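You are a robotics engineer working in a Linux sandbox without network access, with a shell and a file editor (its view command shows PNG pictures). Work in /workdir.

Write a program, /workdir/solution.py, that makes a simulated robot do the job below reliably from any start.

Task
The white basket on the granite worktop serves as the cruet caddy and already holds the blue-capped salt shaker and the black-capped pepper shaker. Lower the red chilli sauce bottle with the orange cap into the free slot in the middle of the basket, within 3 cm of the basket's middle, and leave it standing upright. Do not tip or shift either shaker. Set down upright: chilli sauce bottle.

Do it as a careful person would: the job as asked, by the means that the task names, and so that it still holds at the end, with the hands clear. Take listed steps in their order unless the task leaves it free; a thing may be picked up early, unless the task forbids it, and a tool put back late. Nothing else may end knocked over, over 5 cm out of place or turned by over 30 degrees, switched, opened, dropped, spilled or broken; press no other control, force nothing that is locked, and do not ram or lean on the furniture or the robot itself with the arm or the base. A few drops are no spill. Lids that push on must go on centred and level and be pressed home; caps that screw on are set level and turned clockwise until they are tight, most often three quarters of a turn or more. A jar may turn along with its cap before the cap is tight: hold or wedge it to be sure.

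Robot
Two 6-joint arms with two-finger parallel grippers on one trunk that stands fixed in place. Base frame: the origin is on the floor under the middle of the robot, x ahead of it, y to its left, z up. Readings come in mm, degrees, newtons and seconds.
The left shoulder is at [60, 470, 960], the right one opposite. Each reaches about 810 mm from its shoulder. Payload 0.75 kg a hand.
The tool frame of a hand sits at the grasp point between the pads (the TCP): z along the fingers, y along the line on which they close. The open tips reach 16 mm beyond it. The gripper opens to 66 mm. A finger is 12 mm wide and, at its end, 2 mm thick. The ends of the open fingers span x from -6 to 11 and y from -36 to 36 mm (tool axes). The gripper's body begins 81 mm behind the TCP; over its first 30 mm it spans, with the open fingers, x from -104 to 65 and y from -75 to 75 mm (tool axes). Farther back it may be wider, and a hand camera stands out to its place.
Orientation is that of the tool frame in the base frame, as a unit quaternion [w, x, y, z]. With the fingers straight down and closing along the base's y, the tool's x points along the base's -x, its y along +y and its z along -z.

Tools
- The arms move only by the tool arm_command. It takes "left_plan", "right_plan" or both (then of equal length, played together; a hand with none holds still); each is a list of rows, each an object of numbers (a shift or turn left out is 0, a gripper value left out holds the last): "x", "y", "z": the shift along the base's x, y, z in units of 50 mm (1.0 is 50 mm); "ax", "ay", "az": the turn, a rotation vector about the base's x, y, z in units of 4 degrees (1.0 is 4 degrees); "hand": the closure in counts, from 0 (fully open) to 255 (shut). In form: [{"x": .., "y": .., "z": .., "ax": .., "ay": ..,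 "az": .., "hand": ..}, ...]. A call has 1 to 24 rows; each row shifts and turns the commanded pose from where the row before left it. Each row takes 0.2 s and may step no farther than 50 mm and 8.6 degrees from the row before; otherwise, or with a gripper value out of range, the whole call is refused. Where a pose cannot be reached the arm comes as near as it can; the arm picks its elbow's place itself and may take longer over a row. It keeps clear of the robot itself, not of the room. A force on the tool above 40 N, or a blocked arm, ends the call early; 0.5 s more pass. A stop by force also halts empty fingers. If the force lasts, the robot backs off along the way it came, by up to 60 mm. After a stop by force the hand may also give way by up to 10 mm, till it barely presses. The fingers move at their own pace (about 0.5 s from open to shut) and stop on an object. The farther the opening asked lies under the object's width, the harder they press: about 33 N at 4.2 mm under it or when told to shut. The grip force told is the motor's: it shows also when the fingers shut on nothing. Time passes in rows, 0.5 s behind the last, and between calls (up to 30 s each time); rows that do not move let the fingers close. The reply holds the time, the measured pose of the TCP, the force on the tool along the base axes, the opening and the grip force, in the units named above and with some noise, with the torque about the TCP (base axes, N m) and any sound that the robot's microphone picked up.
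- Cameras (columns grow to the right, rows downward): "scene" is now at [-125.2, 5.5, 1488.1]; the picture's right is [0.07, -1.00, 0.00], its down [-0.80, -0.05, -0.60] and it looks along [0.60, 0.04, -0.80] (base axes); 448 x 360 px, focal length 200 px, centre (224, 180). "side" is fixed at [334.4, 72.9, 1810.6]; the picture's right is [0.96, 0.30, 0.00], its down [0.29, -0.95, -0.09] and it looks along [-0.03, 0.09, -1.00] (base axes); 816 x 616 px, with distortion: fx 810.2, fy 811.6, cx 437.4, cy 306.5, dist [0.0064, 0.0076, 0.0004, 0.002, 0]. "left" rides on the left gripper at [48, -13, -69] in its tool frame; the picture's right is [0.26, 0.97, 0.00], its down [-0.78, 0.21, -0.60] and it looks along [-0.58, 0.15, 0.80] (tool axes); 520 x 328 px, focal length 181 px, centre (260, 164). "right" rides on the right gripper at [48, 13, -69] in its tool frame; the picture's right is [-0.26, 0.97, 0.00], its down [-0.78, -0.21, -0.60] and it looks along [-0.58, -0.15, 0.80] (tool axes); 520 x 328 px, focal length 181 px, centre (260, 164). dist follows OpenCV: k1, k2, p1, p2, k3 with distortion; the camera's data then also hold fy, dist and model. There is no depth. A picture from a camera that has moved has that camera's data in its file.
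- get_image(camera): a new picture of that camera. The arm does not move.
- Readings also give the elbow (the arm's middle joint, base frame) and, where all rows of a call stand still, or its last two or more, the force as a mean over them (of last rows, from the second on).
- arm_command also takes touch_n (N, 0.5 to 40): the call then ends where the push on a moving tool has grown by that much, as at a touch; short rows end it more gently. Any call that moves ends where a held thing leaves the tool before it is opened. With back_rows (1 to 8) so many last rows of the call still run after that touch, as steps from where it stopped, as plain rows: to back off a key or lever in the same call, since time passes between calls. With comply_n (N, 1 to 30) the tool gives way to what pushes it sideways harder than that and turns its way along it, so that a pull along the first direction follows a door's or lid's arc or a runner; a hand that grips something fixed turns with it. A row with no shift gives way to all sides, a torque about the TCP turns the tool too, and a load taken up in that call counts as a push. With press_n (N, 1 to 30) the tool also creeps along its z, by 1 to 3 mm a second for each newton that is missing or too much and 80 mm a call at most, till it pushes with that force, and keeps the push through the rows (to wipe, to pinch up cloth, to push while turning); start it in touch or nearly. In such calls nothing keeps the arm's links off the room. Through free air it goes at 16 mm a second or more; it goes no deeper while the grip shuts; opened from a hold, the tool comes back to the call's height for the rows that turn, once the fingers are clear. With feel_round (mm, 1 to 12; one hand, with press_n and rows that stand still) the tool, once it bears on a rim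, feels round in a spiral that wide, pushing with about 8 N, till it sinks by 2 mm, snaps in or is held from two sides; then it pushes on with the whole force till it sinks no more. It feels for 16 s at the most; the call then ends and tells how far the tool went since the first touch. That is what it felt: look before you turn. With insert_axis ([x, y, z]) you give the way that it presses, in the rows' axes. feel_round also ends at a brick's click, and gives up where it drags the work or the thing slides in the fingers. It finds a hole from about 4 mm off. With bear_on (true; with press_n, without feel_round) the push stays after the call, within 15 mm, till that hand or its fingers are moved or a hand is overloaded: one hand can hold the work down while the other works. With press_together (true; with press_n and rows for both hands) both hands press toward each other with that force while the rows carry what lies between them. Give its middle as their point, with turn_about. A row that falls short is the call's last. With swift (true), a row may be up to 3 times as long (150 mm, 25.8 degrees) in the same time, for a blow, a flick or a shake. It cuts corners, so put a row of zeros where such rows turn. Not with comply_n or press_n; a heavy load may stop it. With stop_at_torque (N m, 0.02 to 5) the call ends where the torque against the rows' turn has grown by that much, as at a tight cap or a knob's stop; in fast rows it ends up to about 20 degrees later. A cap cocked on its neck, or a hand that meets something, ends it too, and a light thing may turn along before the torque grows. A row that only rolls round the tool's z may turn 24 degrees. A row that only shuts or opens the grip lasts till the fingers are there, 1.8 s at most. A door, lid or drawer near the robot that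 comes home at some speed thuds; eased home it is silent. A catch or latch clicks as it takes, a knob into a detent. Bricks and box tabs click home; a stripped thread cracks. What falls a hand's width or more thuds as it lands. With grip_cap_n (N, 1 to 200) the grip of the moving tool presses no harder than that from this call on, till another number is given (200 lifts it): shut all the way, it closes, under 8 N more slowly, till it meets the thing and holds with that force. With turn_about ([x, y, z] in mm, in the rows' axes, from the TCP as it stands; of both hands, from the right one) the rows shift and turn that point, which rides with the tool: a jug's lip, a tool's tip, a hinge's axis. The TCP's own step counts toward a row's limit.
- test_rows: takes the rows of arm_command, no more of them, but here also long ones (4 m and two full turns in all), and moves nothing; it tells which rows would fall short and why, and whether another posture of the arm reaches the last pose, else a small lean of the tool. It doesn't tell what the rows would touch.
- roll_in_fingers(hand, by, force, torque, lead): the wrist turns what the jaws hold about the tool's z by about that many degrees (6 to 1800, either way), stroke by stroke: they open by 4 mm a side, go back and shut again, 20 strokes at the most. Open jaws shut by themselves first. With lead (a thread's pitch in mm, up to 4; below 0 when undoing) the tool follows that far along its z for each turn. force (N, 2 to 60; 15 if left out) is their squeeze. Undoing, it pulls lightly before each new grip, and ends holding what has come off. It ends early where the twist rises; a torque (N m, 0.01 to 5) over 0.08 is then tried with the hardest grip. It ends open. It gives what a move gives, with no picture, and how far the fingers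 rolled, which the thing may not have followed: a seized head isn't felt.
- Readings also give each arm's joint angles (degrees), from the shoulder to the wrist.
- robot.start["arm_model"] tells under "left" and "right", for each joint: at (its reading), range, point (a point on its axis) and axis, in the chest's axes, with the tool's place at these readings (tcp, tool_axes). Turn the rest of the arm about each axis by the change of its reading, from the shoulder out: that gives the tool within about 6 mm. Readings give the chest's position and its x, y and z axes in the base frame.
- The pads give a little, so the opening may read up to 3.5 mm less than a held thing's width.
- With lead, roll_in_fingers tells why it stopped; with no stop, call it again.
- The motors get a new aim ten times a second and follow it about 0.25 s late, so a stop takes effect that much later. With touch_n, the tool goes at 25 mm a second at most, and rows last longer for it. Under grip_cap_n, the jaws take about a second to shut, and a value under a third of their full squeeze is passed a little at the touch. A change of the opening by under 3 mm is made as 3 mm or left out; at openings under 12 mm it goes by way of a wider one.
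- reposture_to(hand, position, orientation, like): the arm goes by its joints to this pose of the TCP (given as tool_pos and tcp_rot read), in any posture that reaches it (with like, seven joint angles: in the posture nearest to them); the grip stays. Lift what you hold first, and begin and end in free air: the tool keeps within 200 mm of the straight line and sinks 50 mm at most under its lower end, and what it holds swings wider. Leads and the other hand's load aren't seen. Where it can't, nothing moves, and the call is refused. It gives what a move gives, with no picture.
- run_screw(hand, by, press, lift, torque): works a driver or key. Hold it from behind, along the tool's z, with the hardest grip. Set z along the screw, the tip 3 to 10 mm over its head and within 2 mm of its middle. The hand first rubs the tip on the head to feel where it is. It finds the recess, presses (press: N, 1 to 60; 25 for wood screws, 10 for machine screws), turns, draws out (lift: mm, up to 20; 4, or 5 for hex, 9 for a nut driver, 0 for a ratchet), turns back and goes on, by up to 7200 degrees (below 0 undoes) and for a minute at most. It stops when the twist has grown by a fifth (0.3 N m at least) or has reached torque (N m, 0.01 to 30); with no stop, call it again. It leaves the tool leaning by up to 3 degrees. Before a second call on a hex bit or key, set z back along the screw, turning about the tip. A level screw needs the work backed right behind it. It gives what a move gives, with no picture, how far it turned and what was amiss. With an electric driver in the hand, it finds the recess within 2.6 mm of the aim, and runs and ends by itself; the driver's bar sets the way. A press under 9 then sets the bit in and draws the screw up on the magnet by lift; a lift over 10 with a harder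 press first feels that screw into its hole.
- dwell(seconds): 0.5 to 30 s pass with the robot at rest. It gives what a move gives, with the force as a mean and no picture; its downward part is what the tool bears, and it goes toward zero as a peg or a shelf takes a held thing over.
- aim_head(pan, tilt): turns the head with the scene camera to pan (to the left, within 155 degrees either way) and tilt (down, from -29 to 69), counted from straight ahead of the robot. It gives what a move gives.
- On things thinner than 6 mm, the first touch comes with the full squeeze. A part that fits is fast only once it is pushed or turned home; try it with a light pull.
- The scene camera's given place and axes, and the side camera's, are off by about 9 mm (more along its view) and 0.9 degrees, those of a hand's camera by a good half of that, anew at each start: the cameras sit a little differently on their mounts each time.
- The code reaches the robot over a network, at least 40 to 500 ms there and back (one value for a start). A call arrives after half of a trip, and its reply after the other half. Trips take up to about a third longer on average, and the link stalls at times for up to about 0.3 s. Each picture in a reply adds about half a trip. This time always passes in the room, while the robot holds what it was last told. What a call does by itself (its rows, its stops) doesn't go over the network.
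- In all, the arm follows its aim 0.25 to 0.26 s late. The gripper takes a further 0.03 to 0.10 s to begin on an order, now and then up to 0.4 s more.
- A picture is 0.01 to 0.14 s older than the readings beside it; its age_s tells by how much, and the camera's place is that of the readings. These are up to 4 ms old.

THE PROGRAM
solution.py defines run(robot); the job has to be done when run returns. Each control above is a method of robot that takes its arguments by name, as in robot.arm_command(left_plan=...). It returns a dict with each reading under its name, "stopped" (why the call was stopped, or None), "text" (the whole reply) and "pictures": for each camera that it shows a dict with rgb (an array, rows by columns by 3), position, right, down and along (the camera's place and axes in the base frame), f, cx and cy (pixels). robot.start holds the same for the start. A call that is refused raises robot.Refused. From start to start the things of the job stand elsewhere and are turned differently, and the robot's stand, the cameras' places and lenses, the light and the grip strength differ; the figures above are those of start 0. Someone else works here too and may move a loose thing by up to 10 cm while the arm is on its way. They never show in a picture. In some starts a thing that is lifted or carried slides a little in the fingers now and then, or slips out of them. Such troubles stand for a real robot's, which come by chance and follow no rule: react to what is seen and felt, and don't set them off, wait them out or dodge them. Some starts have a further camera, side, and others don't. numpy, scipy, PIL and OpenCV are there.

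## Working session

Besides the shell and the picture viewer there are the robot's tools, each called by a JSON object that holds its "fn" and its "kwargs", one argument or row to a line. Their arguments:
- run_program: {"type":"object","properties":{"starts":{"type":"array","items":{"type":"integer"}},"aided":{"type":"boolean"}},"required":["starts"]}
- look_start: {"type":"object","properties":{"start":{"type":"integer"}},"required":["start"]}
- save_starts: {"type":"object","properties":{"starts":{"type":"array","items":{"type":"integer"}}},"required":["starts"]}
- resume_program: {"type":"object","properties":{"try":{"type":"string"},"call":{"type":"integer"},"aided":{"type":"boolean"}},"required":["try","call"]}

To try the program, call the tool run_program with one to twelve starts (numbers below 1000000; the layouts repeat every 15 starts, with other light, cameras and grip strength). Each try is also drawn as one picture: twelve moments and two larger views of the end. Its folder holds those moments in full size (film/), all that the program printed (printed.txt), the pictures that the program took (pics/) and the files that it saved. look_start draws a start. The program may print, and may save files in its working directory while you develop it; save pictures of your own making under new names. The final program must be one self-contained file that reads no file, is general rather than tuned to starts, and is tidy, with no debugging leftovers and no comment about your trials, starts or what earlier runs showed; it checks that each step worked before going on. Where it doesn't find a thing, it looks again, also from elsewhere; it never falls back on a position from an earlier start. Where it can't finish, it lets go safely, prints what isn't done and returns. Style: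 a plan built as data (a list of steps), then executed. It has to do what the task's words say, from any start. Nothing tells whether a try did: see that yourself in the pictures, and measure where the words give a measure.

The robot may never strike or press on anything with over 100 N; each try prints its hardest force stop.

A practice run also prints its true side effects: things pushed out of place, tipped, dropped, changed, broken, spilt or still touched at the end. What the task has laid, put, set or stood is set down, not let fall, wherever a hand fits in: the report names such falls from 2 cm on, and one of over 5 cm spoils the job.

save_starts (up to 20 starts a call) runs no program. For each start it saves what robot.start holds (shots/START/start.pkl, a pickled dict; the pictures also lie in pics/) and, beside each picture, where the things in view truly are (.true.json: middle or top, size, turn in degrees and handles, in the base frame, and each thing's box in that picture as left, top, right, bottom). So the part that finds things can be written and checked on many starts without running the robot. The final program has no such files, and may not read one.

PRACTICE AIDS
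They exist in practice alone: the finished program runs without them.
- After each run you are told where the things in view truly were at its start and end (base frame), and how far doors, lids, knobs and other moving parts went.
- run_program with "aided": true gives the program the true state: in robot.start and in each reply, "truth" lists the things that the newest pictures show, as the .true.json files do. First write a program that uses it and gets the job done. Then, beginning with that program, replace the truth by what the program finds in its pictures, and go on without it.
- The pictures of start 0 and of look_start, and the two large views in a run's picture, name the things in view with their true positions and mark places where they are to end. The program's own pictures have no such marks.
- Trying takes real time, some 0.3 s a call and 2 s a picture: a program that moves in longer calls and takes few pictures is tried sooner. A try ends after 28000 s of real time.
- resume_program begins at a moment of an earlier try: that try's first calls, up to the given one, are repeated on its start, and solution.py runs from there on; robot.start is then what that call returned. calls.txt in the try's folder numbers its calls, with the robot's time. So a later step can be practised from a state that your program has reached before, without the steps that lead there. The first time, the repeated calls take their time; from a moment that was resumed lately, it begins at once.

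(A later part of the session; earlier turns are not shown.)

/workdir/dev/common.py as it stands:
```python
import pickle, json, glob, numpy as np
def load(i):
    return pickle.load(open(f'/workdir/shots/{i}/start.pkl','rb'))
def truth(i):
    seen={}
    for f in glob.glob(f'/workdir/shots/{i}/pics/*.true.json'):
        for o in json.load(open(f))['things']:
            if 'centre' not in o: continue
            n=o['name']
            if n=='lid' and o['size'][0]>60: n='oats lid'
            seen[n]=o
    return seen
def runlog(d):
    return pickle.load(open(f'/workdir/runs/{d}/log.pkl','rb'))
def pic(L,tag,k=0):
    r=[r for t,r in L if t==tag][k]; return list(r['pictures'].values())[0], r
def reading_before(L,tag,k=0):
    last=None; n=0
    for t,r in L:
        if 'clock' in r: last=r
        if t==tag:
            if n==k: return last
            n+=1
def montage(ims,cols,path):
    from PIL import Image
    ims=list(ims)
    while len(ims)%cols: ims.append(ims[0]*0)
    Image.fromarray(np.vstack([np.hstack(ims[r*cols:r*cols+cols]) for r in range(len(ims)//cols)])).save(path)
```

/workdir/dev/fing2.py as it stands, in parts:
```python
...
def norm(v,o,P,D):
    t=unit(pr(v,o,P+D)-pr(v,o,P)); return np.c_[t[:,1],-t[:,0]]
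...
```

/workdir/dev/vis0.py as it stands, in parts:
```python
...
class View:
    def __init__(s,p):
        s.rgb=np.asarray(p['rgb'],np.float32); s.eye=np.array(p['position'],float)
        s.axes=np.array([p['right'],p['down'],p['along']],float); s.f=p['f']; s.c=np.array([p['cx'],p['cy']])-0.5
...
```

View /workdir/dev/m.png

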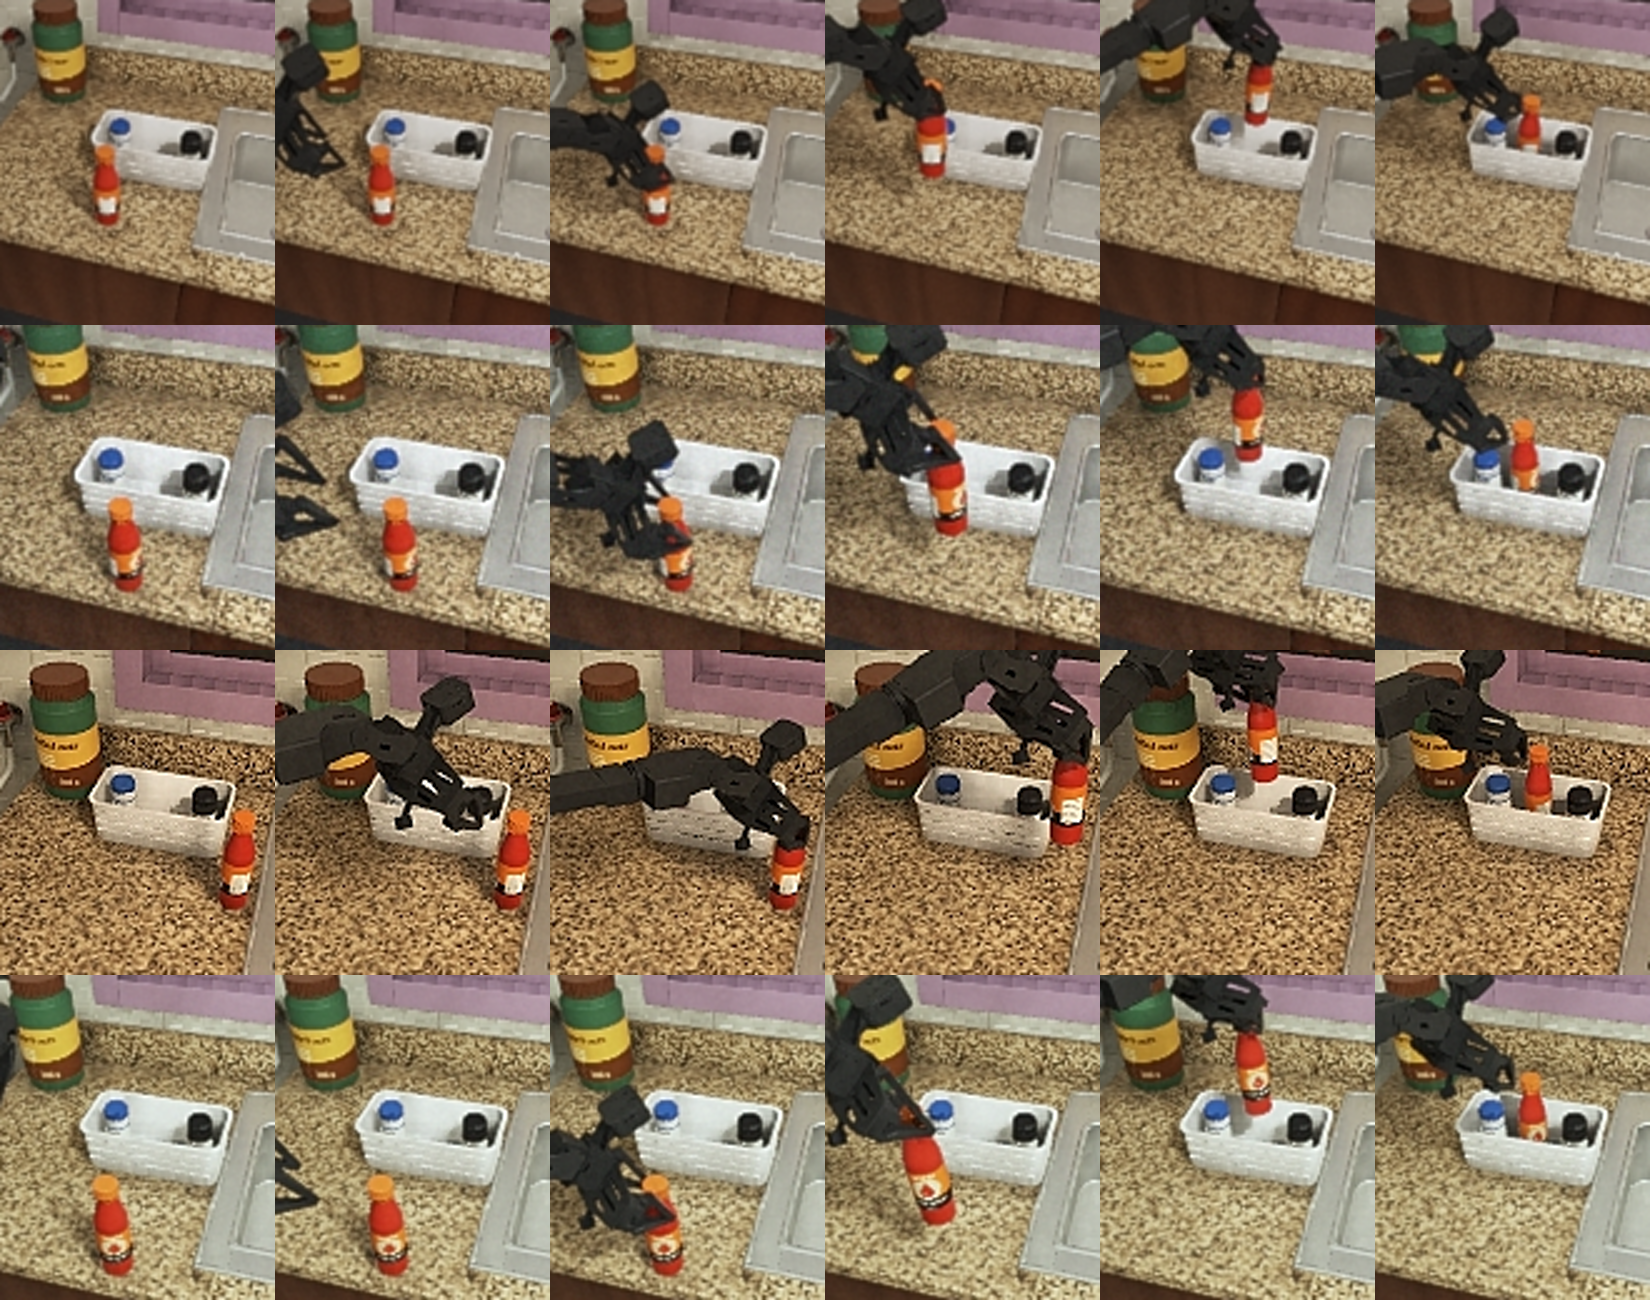

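```bash
cd /workdir; cat > dev/part_vision.py <<'EOF'
"""Stand the chilli sauce bottle in the free slot of the cruet basket.

The head camera finds the things and lines the bottle up with the basket; the
hand camera guides the grip and watches the bottle in the fingers. Lengths are
in mm and angles in degrees. The job is the list PLAN at the end of the file.
"""
from collections import namedtuple
from functools import cached_property

import cv2
import numpy as np
from scipy.ndimage import map_coordinates
from scipy.optimize import least_squares
from scipy.spatial.transform import Rotation

UP = np.array([0.0, 0.0, 1.0])

# The room and the things.
WORKTOP = 880.0
BASKET_FLOOR = WORKTOP + 4
SHAKER_TOP = WORKTOP + 104
SHAKER_FROM_MIDDLE = 75.0
BOTTLE_PROFILE = np.array([  # height over the foot, radius
    (0, 21), (4, 24), (90, 24), (106, 23.6), (112, 22), (124, 18.6), (136, 15.3), (142, 13.7),
    (149.5, 12.8), (150, 15.6), (151.5, 15.6), (152, 13), (155.5, 13), (156, 16.2), (170, 16.2),
    (171, 15.2)])
BOTTLE_RADIUS = 24.0
BOTTLE_MIDDLE = 85.0
BOTTLE_TOP = 171.0
LABEL_TOP = 88.0

# Outline of a fingertip in tool axes: its two corners, and the edges that run back from them.
TIP_CORNERS_X = (7.4, -2.5)
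TIP_Z = 16.0
TIP_EDGES = ((0.217, 0.403, -1.0), (-0.344, 0.089, -1.0))


# ---------------------------------------------------------------- geometry

def unit(v):
    return v / np.maximum(np.linalg.norm(v, axis=-1, keepdims=True), 1e-9)


def ramp(x, low, high):
    return np.clip((x - low) / (high - low), 0.0, 1.0)


def turn(degrees):
    """Rotation matrices of rotation vectors."""
    return Rotation.from_rotvec(degrees, degrees=True).as_matrix()


def angle_between(a, b):
    return float(np.degrees(np.arccos(np.clip(unit(a) @ unit(b), -1, 1))))


def swing(a, b):
    """The rotation vector of the shortest turn that takes direction a to direction b."""
    return unit(np.cross(a, b)) * angle_between(a, b)


def level(v):
    return v * [1.0, 1.0, 0.0]


def grid(*axes):
    return np.stack(np.meshgrid(*axes, indexing="ij"), -1).reshape(-1, len(axes))


def span(half, step):
    return np.arange(-(half // step), half // step + 1) * float(step)


class Pose(namedtuple("Pose", "origin axes")):
    """A frame, or an array of frames; the columns of axes are its x, y and z."""

    @property
    def z(self):
        return self.axes[..., 2]

    def place(self, points):
        """Points given in this frame, in the outer one."""
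        return points @ np.swapaxes(self.axes, -1, -2) + self.origin[..., None, :]

    def moved(self, change):
        """Shifted by change[:3] and turned about its origin by change[3:], in the outer axes."""
        return Pose(self.origin + change[..., :3], turn(change[..., 3:]) @ self.axes)

    def shifted(self, shift):
        return Pose(self.origin + shift, self.axes)

    def times(self, inner):
        return Pose(self.origin + self.axes @ inner.origin, self.axes @ inner.axes)

    def inverse(self):
        return Pose(-self.axes.T @ self.origin, self.axes.T)


def bottle_point(bottle, height):
    """The point on a bottle's axis at this height over its foot; its pose is that of its middle."""
    return bottle.origin + (height - BOTTLE_MIDDLE) * bottle.z


# ---------------------------------------------------------------- pictures

def camera_pose(picture):
    axes = np.array([picture["right"], picture["down"], picture["along"]], float).T
    return Pose(np.array(picture["position"], float), axes)


class View:
    """A picture with its camera, and maps from 0 to 1 of the colours that matter."""

    def __init__(self, picture, camera=None):
        self.camera = camera or camera_pose(picture)
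        self.focal = float(picture["f"])
        self.centre = np.array([picture["cx"], picture["cy"]]) - 0.5
        self.rgb = np.asarray(picture["rgb"], np.float32)
        self.r, self.g, self.b = np.moveaxis(self.rgb, 2, 0)

    def project(self, points):
        local = (points - self.camera.origin) @ self.camera.axes
        return self.centre + self.focal * local[..., :2] / np.maximum(local[..., 2:], 15.0)

    def on_level(self, pixels, height):
        """Where the rays through these pixels come down to a height."""
        rays = np.c_[(pixels - self.centre) / self.focal, np.ones(len(pixels))] @ self.camera.axes.T
        length = (height - self.camera.origin[2]) / np.minimum(rays[:, 2], -1e-3)
        return self.camera.origin + rays * length[:, None]

    @cached_property
    def warmth(self):
        return (self.r - self.b) / (self.r + 25)

    @cached_property
    def hue(self):
        """0 for red, 1 for yellow."""
        return (self.g - self.b) / np.maximum(self.r - self.b, 10)

    @cached_property
    def bottle(self):
        return ramp(self.warmth, 0.38, 0.75) * ramp(self.hue, 0.82, 0.66)

    @cached_property
    def yellowness(self):
        return ramp(self.g / (self.r + 10), 0.18, 0.5)

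    @cached_property
    def red(self):
        return ramp(self.warmth, 0.42, 0.62) * ramp(self.hue, 0.28, 0.16)

    @cached_property
    def orange(self):
        return ramp(self.warmth, 0.55, 0.7) * ramp(self.hue, 0.16, 0.28) * ramp(self.hue, 0.8, 0.66)

    @cached_property
    def blue(self):
        return ramp((self.b - self.r) / (self.b + 25), 0.1, 0.55)

    @cached_property
    def black(self):
        return ramp(self.rgb.max(2), 130, 35)

    @cached_property
    def white(self):
        return ramp(self.warmth, 0.5, -0.05) * ramp(self.b, 50, 150)


def sample(cue, pixels):
    """Values of a map at these pixels, NaN outside the picture."""
    return map_coordinates(cue, [pixels[..., 1], pixels[..., 0]], order=1, cval=np.nan)


def mean_seen(values):
    """Mean over the last axis of what lies in the picture; it fades when little does."""
    count = np.isfinite(values).sum(-1)
    return np.nansum(values, -1) / np.maximum(count, 0.4 * values.shape[-1])


def pixels_of(cue, step):
    """Pixels well inside a map's colour, one for each square of step by step."""
    rows, columns = np.nonzero(cv2.blur(cue, (3, 3)) > 0.6)
    pixels = np.c_[columns, rows]
    return pixels[np.unique(pixels // step, axis=0, return_index=True)[1]].astype(float)


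# ---------------------------------------------------------------- fitting outlines

def rings(heights, radii, half_length=0.0, half_width=0.0):
    """A solid as a stack of rings: circles, or rectangles with round corners."""
    angles = (np.arange(48) + 0.5) * np.pi / 24
    around = np.c_[np.cos(angles), np.sin(angles), 0 * angles]
    corners = np.sign(around) * [half_length, half_width, 0]
    stack = corners + np.reshape(radii, (-1, 1, 1)) * around + np.reshape(heights, (-1, 1, 1)) * UP
    if half_length:
        steps = np.linspace(0, 1, 8, endpoint=False)[:, None]
        between = stack[:, :, None] + steps * (np.roll(stack, -1, 1) - stack)[:, :, None]
        stack = between.reshape(len(stack), -1, 3)
    return stack


def silhouette(view, pose, stack):
    """The points of a stack of rings that lie on its outline, and the outline's normals there."""
    pixels = view.project(pose.place(stack))
    low, size = pixels.min((0, 1)), np.ptp(pixels, axis=(0, 1))
    scale = min(500 / size.max(), 12.0)
    drawn = (pixels - low) * scale + 12
    mask = np.zeros((size[::-1] * scale).astype(int) + 25, np.uint8)
    for pair in zip(drawn, drawn[1:]):
        cv2.fillConvexPoly(mask, cv2.convexHull(np.int32(np.vstack(pair) * 16)), 1, shift=4)
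    soft = cv2.GaussianBlur(np.float32(mask), (0, 0), 2.5)
    drawn = drawn.reshape(-1, 2)
    depth = sample(soft, drawn)
    chosen = np.argsort(depth)[:np.count_nonzero(depth < 0.68)]
    chosen = chosen[np.unique(drawn[chosen] // 8, axis=0, return_index=True)[1]]
    slopes = [sample(soft, drawn[chosen] - d) - sample(soft, drawn[chosen] + d) for d in np.eye(2)]
    return stack.reshape(-1, 3)[chosen], unit(np.stack(slopes, 1))


def nearest_edges(cue, pixels, normals, window):
    """Along each normal, the place within the window where a map falls most, and by how much."""
    step, kernel = 0.5, np.array([1, 2, 2, 1, 0, -1, -2, -2, -1]) / 6
    along = span(window + 2, step)
    profiles = sample(cue, pixels[:, None] + along[:, None] * normals[:, None])
    fall = np.nan_to_num(np.lib.stride_tricks.sliding_window_view(profiles, 9, axis=1) @ kernel)
    along = along[4:-4]
    best = np.clip(np.argmax(fall * np.exp(-0.25 * (along / window) ** 2), 1), 1, len(along) - 2)
    before, peak, after = (fall[np.arange(len(best)), best + k] for k in (-1, 0, 1))
    fine = np.clip(0.5 * (before - after) / np.minimum(before - 2 * peak + after, -1e-6), -1, 1)
    return pixels + (along[best] + step * fine)[:, None] * normals, peak


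def fit_outline(view, outline, expected, change, spread, windows):
    """Moves a model from expected.moved(change) until its outline lies on the picture's edges.

    outline(view, pose) lists the model's edges as (map, points, normals). spread tells how far
    each of the six parts of the change may stray from 0. Returns the pose, and the share of
    the outline in view that lies on an edge.
    """
    for window in windows:
        pose = expected.moved(change)
        parts = [(points, normals, *nearest_edges(cue, view.project(pose.place(points)), normals, window))
                 for cue, points, normals in outline(view, pose)]
        points, normals, edges, strength = (np.concatenate(column) for column in zip(*parts))
        weights = ramp(strength, 0.12, 0.45)

        def gaps(x):
            return ((view.project(expected.moved(x).place(points)) - edges) * normals).sum(1)

        def residuals(x):
            robust = np.arcsinh(gaps(x) * 4 / window) * window / 4
            return np.r_[robust * weights / np.sqrt(1 + (robust * 2 / window) ** 2), 0.5 * x / spread]

        change = least_squares(residuals, change, x_scale=np.minimum(spread, 5), max_nfev=15).x
    in_view = np.isfinite(sample(view.r, edges))
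    on_edge = in_view & (np.abs(gaps(change)) < 1.2) & (strength > 0.15)
    return expected.moved(change), on_edge.sum() / max(in_view.sum(), 10)


# ---------------------------------------------------------------- the bottle

def bottle_radius(height):
    return np.interp(height, *BOTTLE_PROFILE.T)


BOTTLE_HEIGHTS = np.union1d(BOTTLE_PROFILE[:, 0], np.arange(0.0, BOTTLE_TOP, 3))
BOTTLE_RINGS = rings(BOTTLE_HEIGHTS - BOTTLE_MIDDLE, bottle_radius(BOTTLE_HEIGHTS))
LABEL_RING = rings([LABEL_TOP - BOTTLE_MIDDLE], [BOTTLE_RADIUS])[0]


def bottle_outline(view, pose):
    """The bottle's silhouette, and the upper edge of its label."""
    eye = pose.inverse().place(view.camera.origin[None])[0]
    facing = LABEL_RING[unit(level(LABEL_RING)) @ unit(level(eye)) > 0.55]
    along = np.cross(UP, unit(facing))
    tangent = unit(view.project(pose.place(facing + along)) - view.project(pose.place(facing)))
    rise = view.project(pose.place(facing + UP)) - view.project(pose.place(facing))
    normals = unit(rise - tangent * (rise * tangent).sum(1, keepdims=True))
    return [(view.bottle, *silhouette(view, pose, BOTTLE_RINGS)), (view.yellowness, facing, normals)]


def bottle_likeness(view, poses):
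    """From 0 to 1: are the colours right for a bottle at these poses, on it and beside it?"""
    side = unit(np.cross(poses.z, view.camera.origin - poses.origin))
    frames = Pose(poses.origin, np.stack([np.cross(side, poses.z), side, poses.z], -1))

    def seen(cue, heights, angles, outside=0.0):
        height, angle = grid(heights, np.radians(angles)).T
        radius = bottle_radius(height) + outside
        points = np.c_[radius * np.cos(angle), radius * np.sin(angle), height - BOTTLE_MIDDLE]
        return mean_seen(sample(cue, view.project(frames.place(points))))

    return (0.35 * seen(view.red, (96, 108, 120), (-45, 0, 45))
            + 0.25 * seen(view.orange, (160, 169), (-40, 0, 40))
            + 0.10 * seen(view.orange, (80,), (-45, -15, 15, 45))
            + 0.05 * seen(view.red, (7,), (-40, 0, 40))
            + 0.25 * seen(1 - np.maximum(view.red, view.orange), (70, 100, 125, 140, 165), (-90, 90), 7))


Sighting = namedtuple("Sighting", "pose likeness outline")


def fit_bottle(view, expected, changes, spread, windows):
    """The bottle's pose, from the best of these changes to the expected one."""
    best = changes[np.argmax(bottle_likeness(view, expected.moved(changes)))]
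    pose, outline = fit_outline(view, bottle_outline, expected, best, np.array(spread, float), windows)
    return Sighting(pose, float(bottle_likeness(view, pose)), outline)


def is_sure(sighting):
    return sighting.likeness > 0.6 and sighting.outline > 0.45


def bottle_near(view, expected, within, lean):
    """The bottle in a close view, within a distance and an angle of where it is expected."""
    step = max(within / 6, 3.0)
    shifts = grid(span(within, step * 1.5), span(within, step), span(within, step))
    toward = unit(expected.origin - view.camera.origin)
    side = unit(np.cross(expected.z, toward))
    shifts = shifts @ np.array([toward, side, np.cross(toward, side)])
    changes = np.vstack([np.c_[shifts, np.tile(a * toward, (len(shifts), 1))] for a in span(lean, 5)])
    return fit_bottle(view, expected, changes, [within] * 3 + [lean / 2] * 3, (10, 6, 4, 3, 2, 2))


def on_worktop(points):
    """Is this within the part of the worktop that the arm can work on?"""
    return (np.abs(points[..., 0] - 500) < 350) & (np.abs(points[..., 1] - 250) < 450)


def bottle_standing(view):
    """The bottle, taken to stand upright somewhere on the worktop."""
    spots = view.on_level(pixels_of(view.red, 1), WORKTOP + 115)
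    spots = level(spots[on_worktop(spots)])
    if not len(spots):
        return Sighting(None, 0.0, 0.0)
    spots = np.unique(np.round((spots[:, None] + level(grid(span(24, 8), span(8, 8), [0]))) / 4)
                      .reshape(-1, 3), axis=0) * 4
    expected = Pose((WORKTOP + BOTTLE_MIDDLE) * UP, np.eye(3))
    return fit_bottle(view, expected, np.c_[spots, 0 * spots], [1e4, 1e4, 0.1, 0.1, 0.1, 0.1], (3, 2, 2))


# ---------------------------------------------------------------- the basket

# In the basket's frame the origin is on the worktop under its middle and x points to the salt.
BASKET_RINGS = rings([0, 84, 85, 90], [18, 22, 26, 26], 94, 34)
CAP_RINGS = rings(SHAKER_TOP - WORKTOP - np.array([20, 10, 2, 0]), [21, 21, 21, 19])
SALT = np.array([SHAKER_FROM_MIDDLE, 0, 0])


def basket_outline(view, pose):
    return [(view.white, *silhouette(view, pose, BASKET_RINGS)),
            (view.blue, *silhouette(view, pose, CAP_RINGS + SALT)),
            (view.black, *silhouette(view, pose, CAP_RINGS - SALT))]


def basket_likeness(view, poses):
    """From 0 to 1 each: is there a blue cap, a black cap, and a white rim round them?"""
    cap = rings([SHAKER_TOP - WORKTOP], [12])[0, ::8]
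    rim = rings([86], [21], 94, 34)[0]
    rim = rim[np.unique(rim // 20, axis=0, return_index=True)[1]]
    return np.array([mean_seen(sample(cue, view.project(poses.place(points))))
                     for cue, points in ((view.blue, cap + SALT), (view.black, cap - SALT), (view.white, rim))])


def find_basket(view):
    """The basket's pose, or None unless it is seen with a shaker at each end."""
    salts = view.on_level(pixels_of(view.blue, 1), SHAKER_TOP)
    salts = level(salts[on_worktop(salts)])[:400]
    if not len(salts):
        return None
    turns = np.arange(-180.0, 180, 3)[:, None] * UP
    middles = salts[:, None] - turn(turns) @ SALT
    changes = np.concatenate([middles, np.broadcast_to(turns, middles.shape)], -1).reshape(-1, 6)
    expected = Pose(WORKTOP * UP, np.eye(3))
    best = changes[np.argmax([1, 1, 2] @ basket_likeness(view, expected.moved(changes)))]
    spread = np.array([1e4, 1e4, 0.1, 0.1, 0.1, 1e4])
    pose, outline = fit_outline(view, basket_outline, expected, best, spread, (4, 3, 2, 2))
    return pose if outline > 0.35 and basket_likeness(view, pose).min() > 0.35 else None


# ---------------------------------------------------------------- the hand camera's mount

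def calibrate_mount(pictures, mount, opening):
    """The hand camera's true pose in the tool frame, from the open fingertips in its pictures.

    The fingers are dark in all the pictures, while what lies behind them changes.
    """
    view = View(dict(pictures[0], rgb=np.max([p["rgb"] for p in pictures], 0)), mount)
    points, directions = [], []
    for side in (-1, 1):
        outer, inner = (np.array([x, side * opening / 2, TIP_Z]) for x in TIP_CORNERS_X)
        back_outer, back_inner = np.array(TIP_EDGES) * [1, side, 1]
        for first, last, count in ((inner + 40 * back_inner, inner, 16), (inner, outer, 6),
                                   (outer, outer + 34 * back_outer, 16)):
            points.append(np.linspace(first, last, count + 2)[1:-1])
            directions.append(np.tile(side * unit(last - first), (count, 1)))
    points = np.vstack(points)
    normals = unit(view.project(points + np.vstack(directions)) - view.project(points)) @ [[0, -1], [1, 0]]
    shifts = grid(*[span(15, 1.5)] * 3)
    pixels = view.project(points + shifts[:, None])
    contrast = mean_seen(sample(view.black, pixels - 3 * normals) - sample(view.black, pixels + 3 * normals))
    fingers, outline = fit_outline(
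        view, lambda *_: [(view.black, points - mount.origin, normals)], Pose(mount.origin, np.eye(3)),
        np.r_[shifts[np.argmax(contrast)], 0, 0, 0], np.array([5, 5, 5, 0.4, 0.4, 0.4]), (6, 4, 2, 2))
    if outline < 0.7:
        return None
    return Pose(mount.origin, np.eye(3)).times(fingers.inverse()).times(mount)
EOF
cat > dev/t_scene.py <<'EOF'
import sys,time; sys.path.insert(0,'/workdir/dev')
from common import *
from part_vision import *
np.set_printoptions(precision=2,suppress=True,linewidth=200)
E=[]
for i in range(1,13):
    L=runlog(f'004_start{i}'); line=f'{i:2d} '
    for t in ('park','back'):
        p,r=pic(L,t+'_scene'); v=View(p); T={o['name']:o for o in r['truth'] if 'centre' in o}
        t0=time.time(); s=bottle_standing(v); k=find_basket(v); dt=time.time()-t0
        eb=s.pose.origin[:2]-T['chilli sauce bottle']['centre'][:2]
        ek=k.origin[:2]-T['white basket']['centre'][:2] if k else np.nan
        line+=f"{t} eb {eb.round(0)} like {s.likeness:.2f} out {s.outline:.2f} rel {(ek-eb).round(1)} {basket_likeness(v,k) if k else None} {dt:.1f}s | "
    print(line)
EOF
python3 dev/t_scene.py
```

```text
 1 park eb [21.  6.] like 0.77 out 0.90 rel [7.6 4.5] [0.41 0.57 0.65] 0.1s | back eb [35.  6.] like 0.80 out 0.65 rel [-16.7  -3.7] [0.82 0.98 0.58] 0.1s | 
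 2 park eb [-8.  7.] like 0.71 out 0.66 rel [1.  3.5] [0.64 0.88 0.79] 0.1s | back eb [-5.  7.] like 0.73 out 0.50 rel [-5.7  0.2] [0.81 0.99 0.65] 0.1s | 
 3 park eb [-18.   0.] like 0.77 out 0.85 rel [-3.3 -0.4] [0.93 0.98 0.79] 0.1s | back eb [-10.   0.] like 0.84 out 0.63 rel [-11.5  -0.1] [0.94 0.99 0.62] 0.1s | 
 4 park eb [-5.  1.] like 0.65 out 0.78 rel [ 2.5 -0.5] [0.78 0.96 0.81] 0.1s | back eb [-4. -0.] like 0.66 out 0.84 rel [-11.   -0.7] [0.75 0.98 0.72] 0.1s | 
 5 park eb [-12.   7.] like 0.73 out 0.59 rel [-4.8 -1.7] [0.59 0.98 0.76] 0.1s | back eb [-14.   3.] like 0.74 out 0.49 rel [nan nan] None 0.1s | 
 6 park eb [19.  9.] like 0.82 out 0.81 rel [5.9 3.2] [0.98 0.94 0.67] 0.1s | back eb [19. 10.] like 0.80 out 0.83 rel [2.7 1.5] [0.76 0.98 0.61] 0.1s | 
 7 park eb [-1. -0.] like 0.86 out 0.85 rel [-9. -1.] [0.47 0.98 0.76] 0.1s | back eb [-0.  0.] like 0.87 out 0.91 rel [nan nan] None 0.0s | 
 8 park eb [-6. 14.] like 0.70 out 0.51 rel [-0.7  1. ] [0.98 0.92 0.9 ] 0.1s | back eb [11. 18.] like 0.75 out 0.55 rel [-16.   -3.9] [0.95 0.94 0.78] 0.1s | 
 9 park eb [-0. 11.] like 0.72 out 0.80 rel [-1.8 -2.3] [0.9  0.99 0.67] 0.1s | back eb [17. 14.] like 0.91 out 0.68 rel [-18.7  -6. ] [0.89 0.99 0.6 ] 0.1s | 
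10 park eb [-6.  8.] like 0.75 out 0.83 rel [-7.5  2.2] [0.57 0.97 0.66] 0.1s | back eb [-2.  9.] like 0.81 out 0.65 rel [-10.1   0.2] [0.62 0.97 0.54] 0.1s | Traceback (most recent call last):
  File "/workdir/dev/t_scene.py", line 12, in <module>
    ek=k.origin[:2]-T['white basket']['centre'][:2] if k else np.nan
                    ~^^^^^^^^^^^^^^^^
KeyError: 'white basket'
```

```bash
cd /workdir; cat >> dev/common.py <<'EOF'
def overlay(v,outline,pose,centre,half=(60,50),k=5,extra=()):
    import cv2
    u=np.round(v.project(np.array(centre,float))).astype(int); x0,y0=max(u[0]-half[0],0),max(u[1]-half[1],0)
    crop=np.zeros((2*half[1],2*half[0],3),np.uint8); c=v.rgb[y0:y0+2*half[1],x0:x0+2*half[0]]; crop[:c.shape[0],:c.shape[1]]=c
    im=cv2.resize(crop,None,fx=k,fy=k,interpolation=cv2.INTER_CUBIC)
    for o,p in ((outline,pose),)+tuple(extra):
        if p is None: continue
        for cue,pts,n in o(v,p):
            for q in v.project(p.place(pts)): cv2.circle(im,tuple(np.round((q-[x0,y0]+.5)*k-.5).astype(int)),1,(0,255,0),-1)
    return im
EOF
cat > dev/t_bask.py <<'EOF'
import sys,time; sys.path.insert(0,'/workdir/dev')
from common import *
from part_vision import *
np.set_printoptions(precision=2,suppress=True,linewidth=200)
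ims=[]
for i in (5,8,11,12,7,10):
    s=load(i); v=View(s['pictures']['side']); c=truth(i)['white basket']['centre']
    e=Pose(np.array([c[0],c[1],880.]),turn(90*UP))
    g=grid(span(30,3),span(30,3),[0],[0],[0],[0]); b=g[np.argmax(basket_likeness(v,e.moved(g)).sum(0))]
    p,o=fit_outline(v,basket_outline,e,b,np.array([20,20,10,1,1,1.]),(8,6,4,3,2))
    ims.append(overlay(v,basket_outline,p,p.origin+50*UP,(140,100),2))
montage(ims,3,'/workdir/dev/m.png')
EOF
python3 dev/t_bask.py
```

```text
(no output)
```

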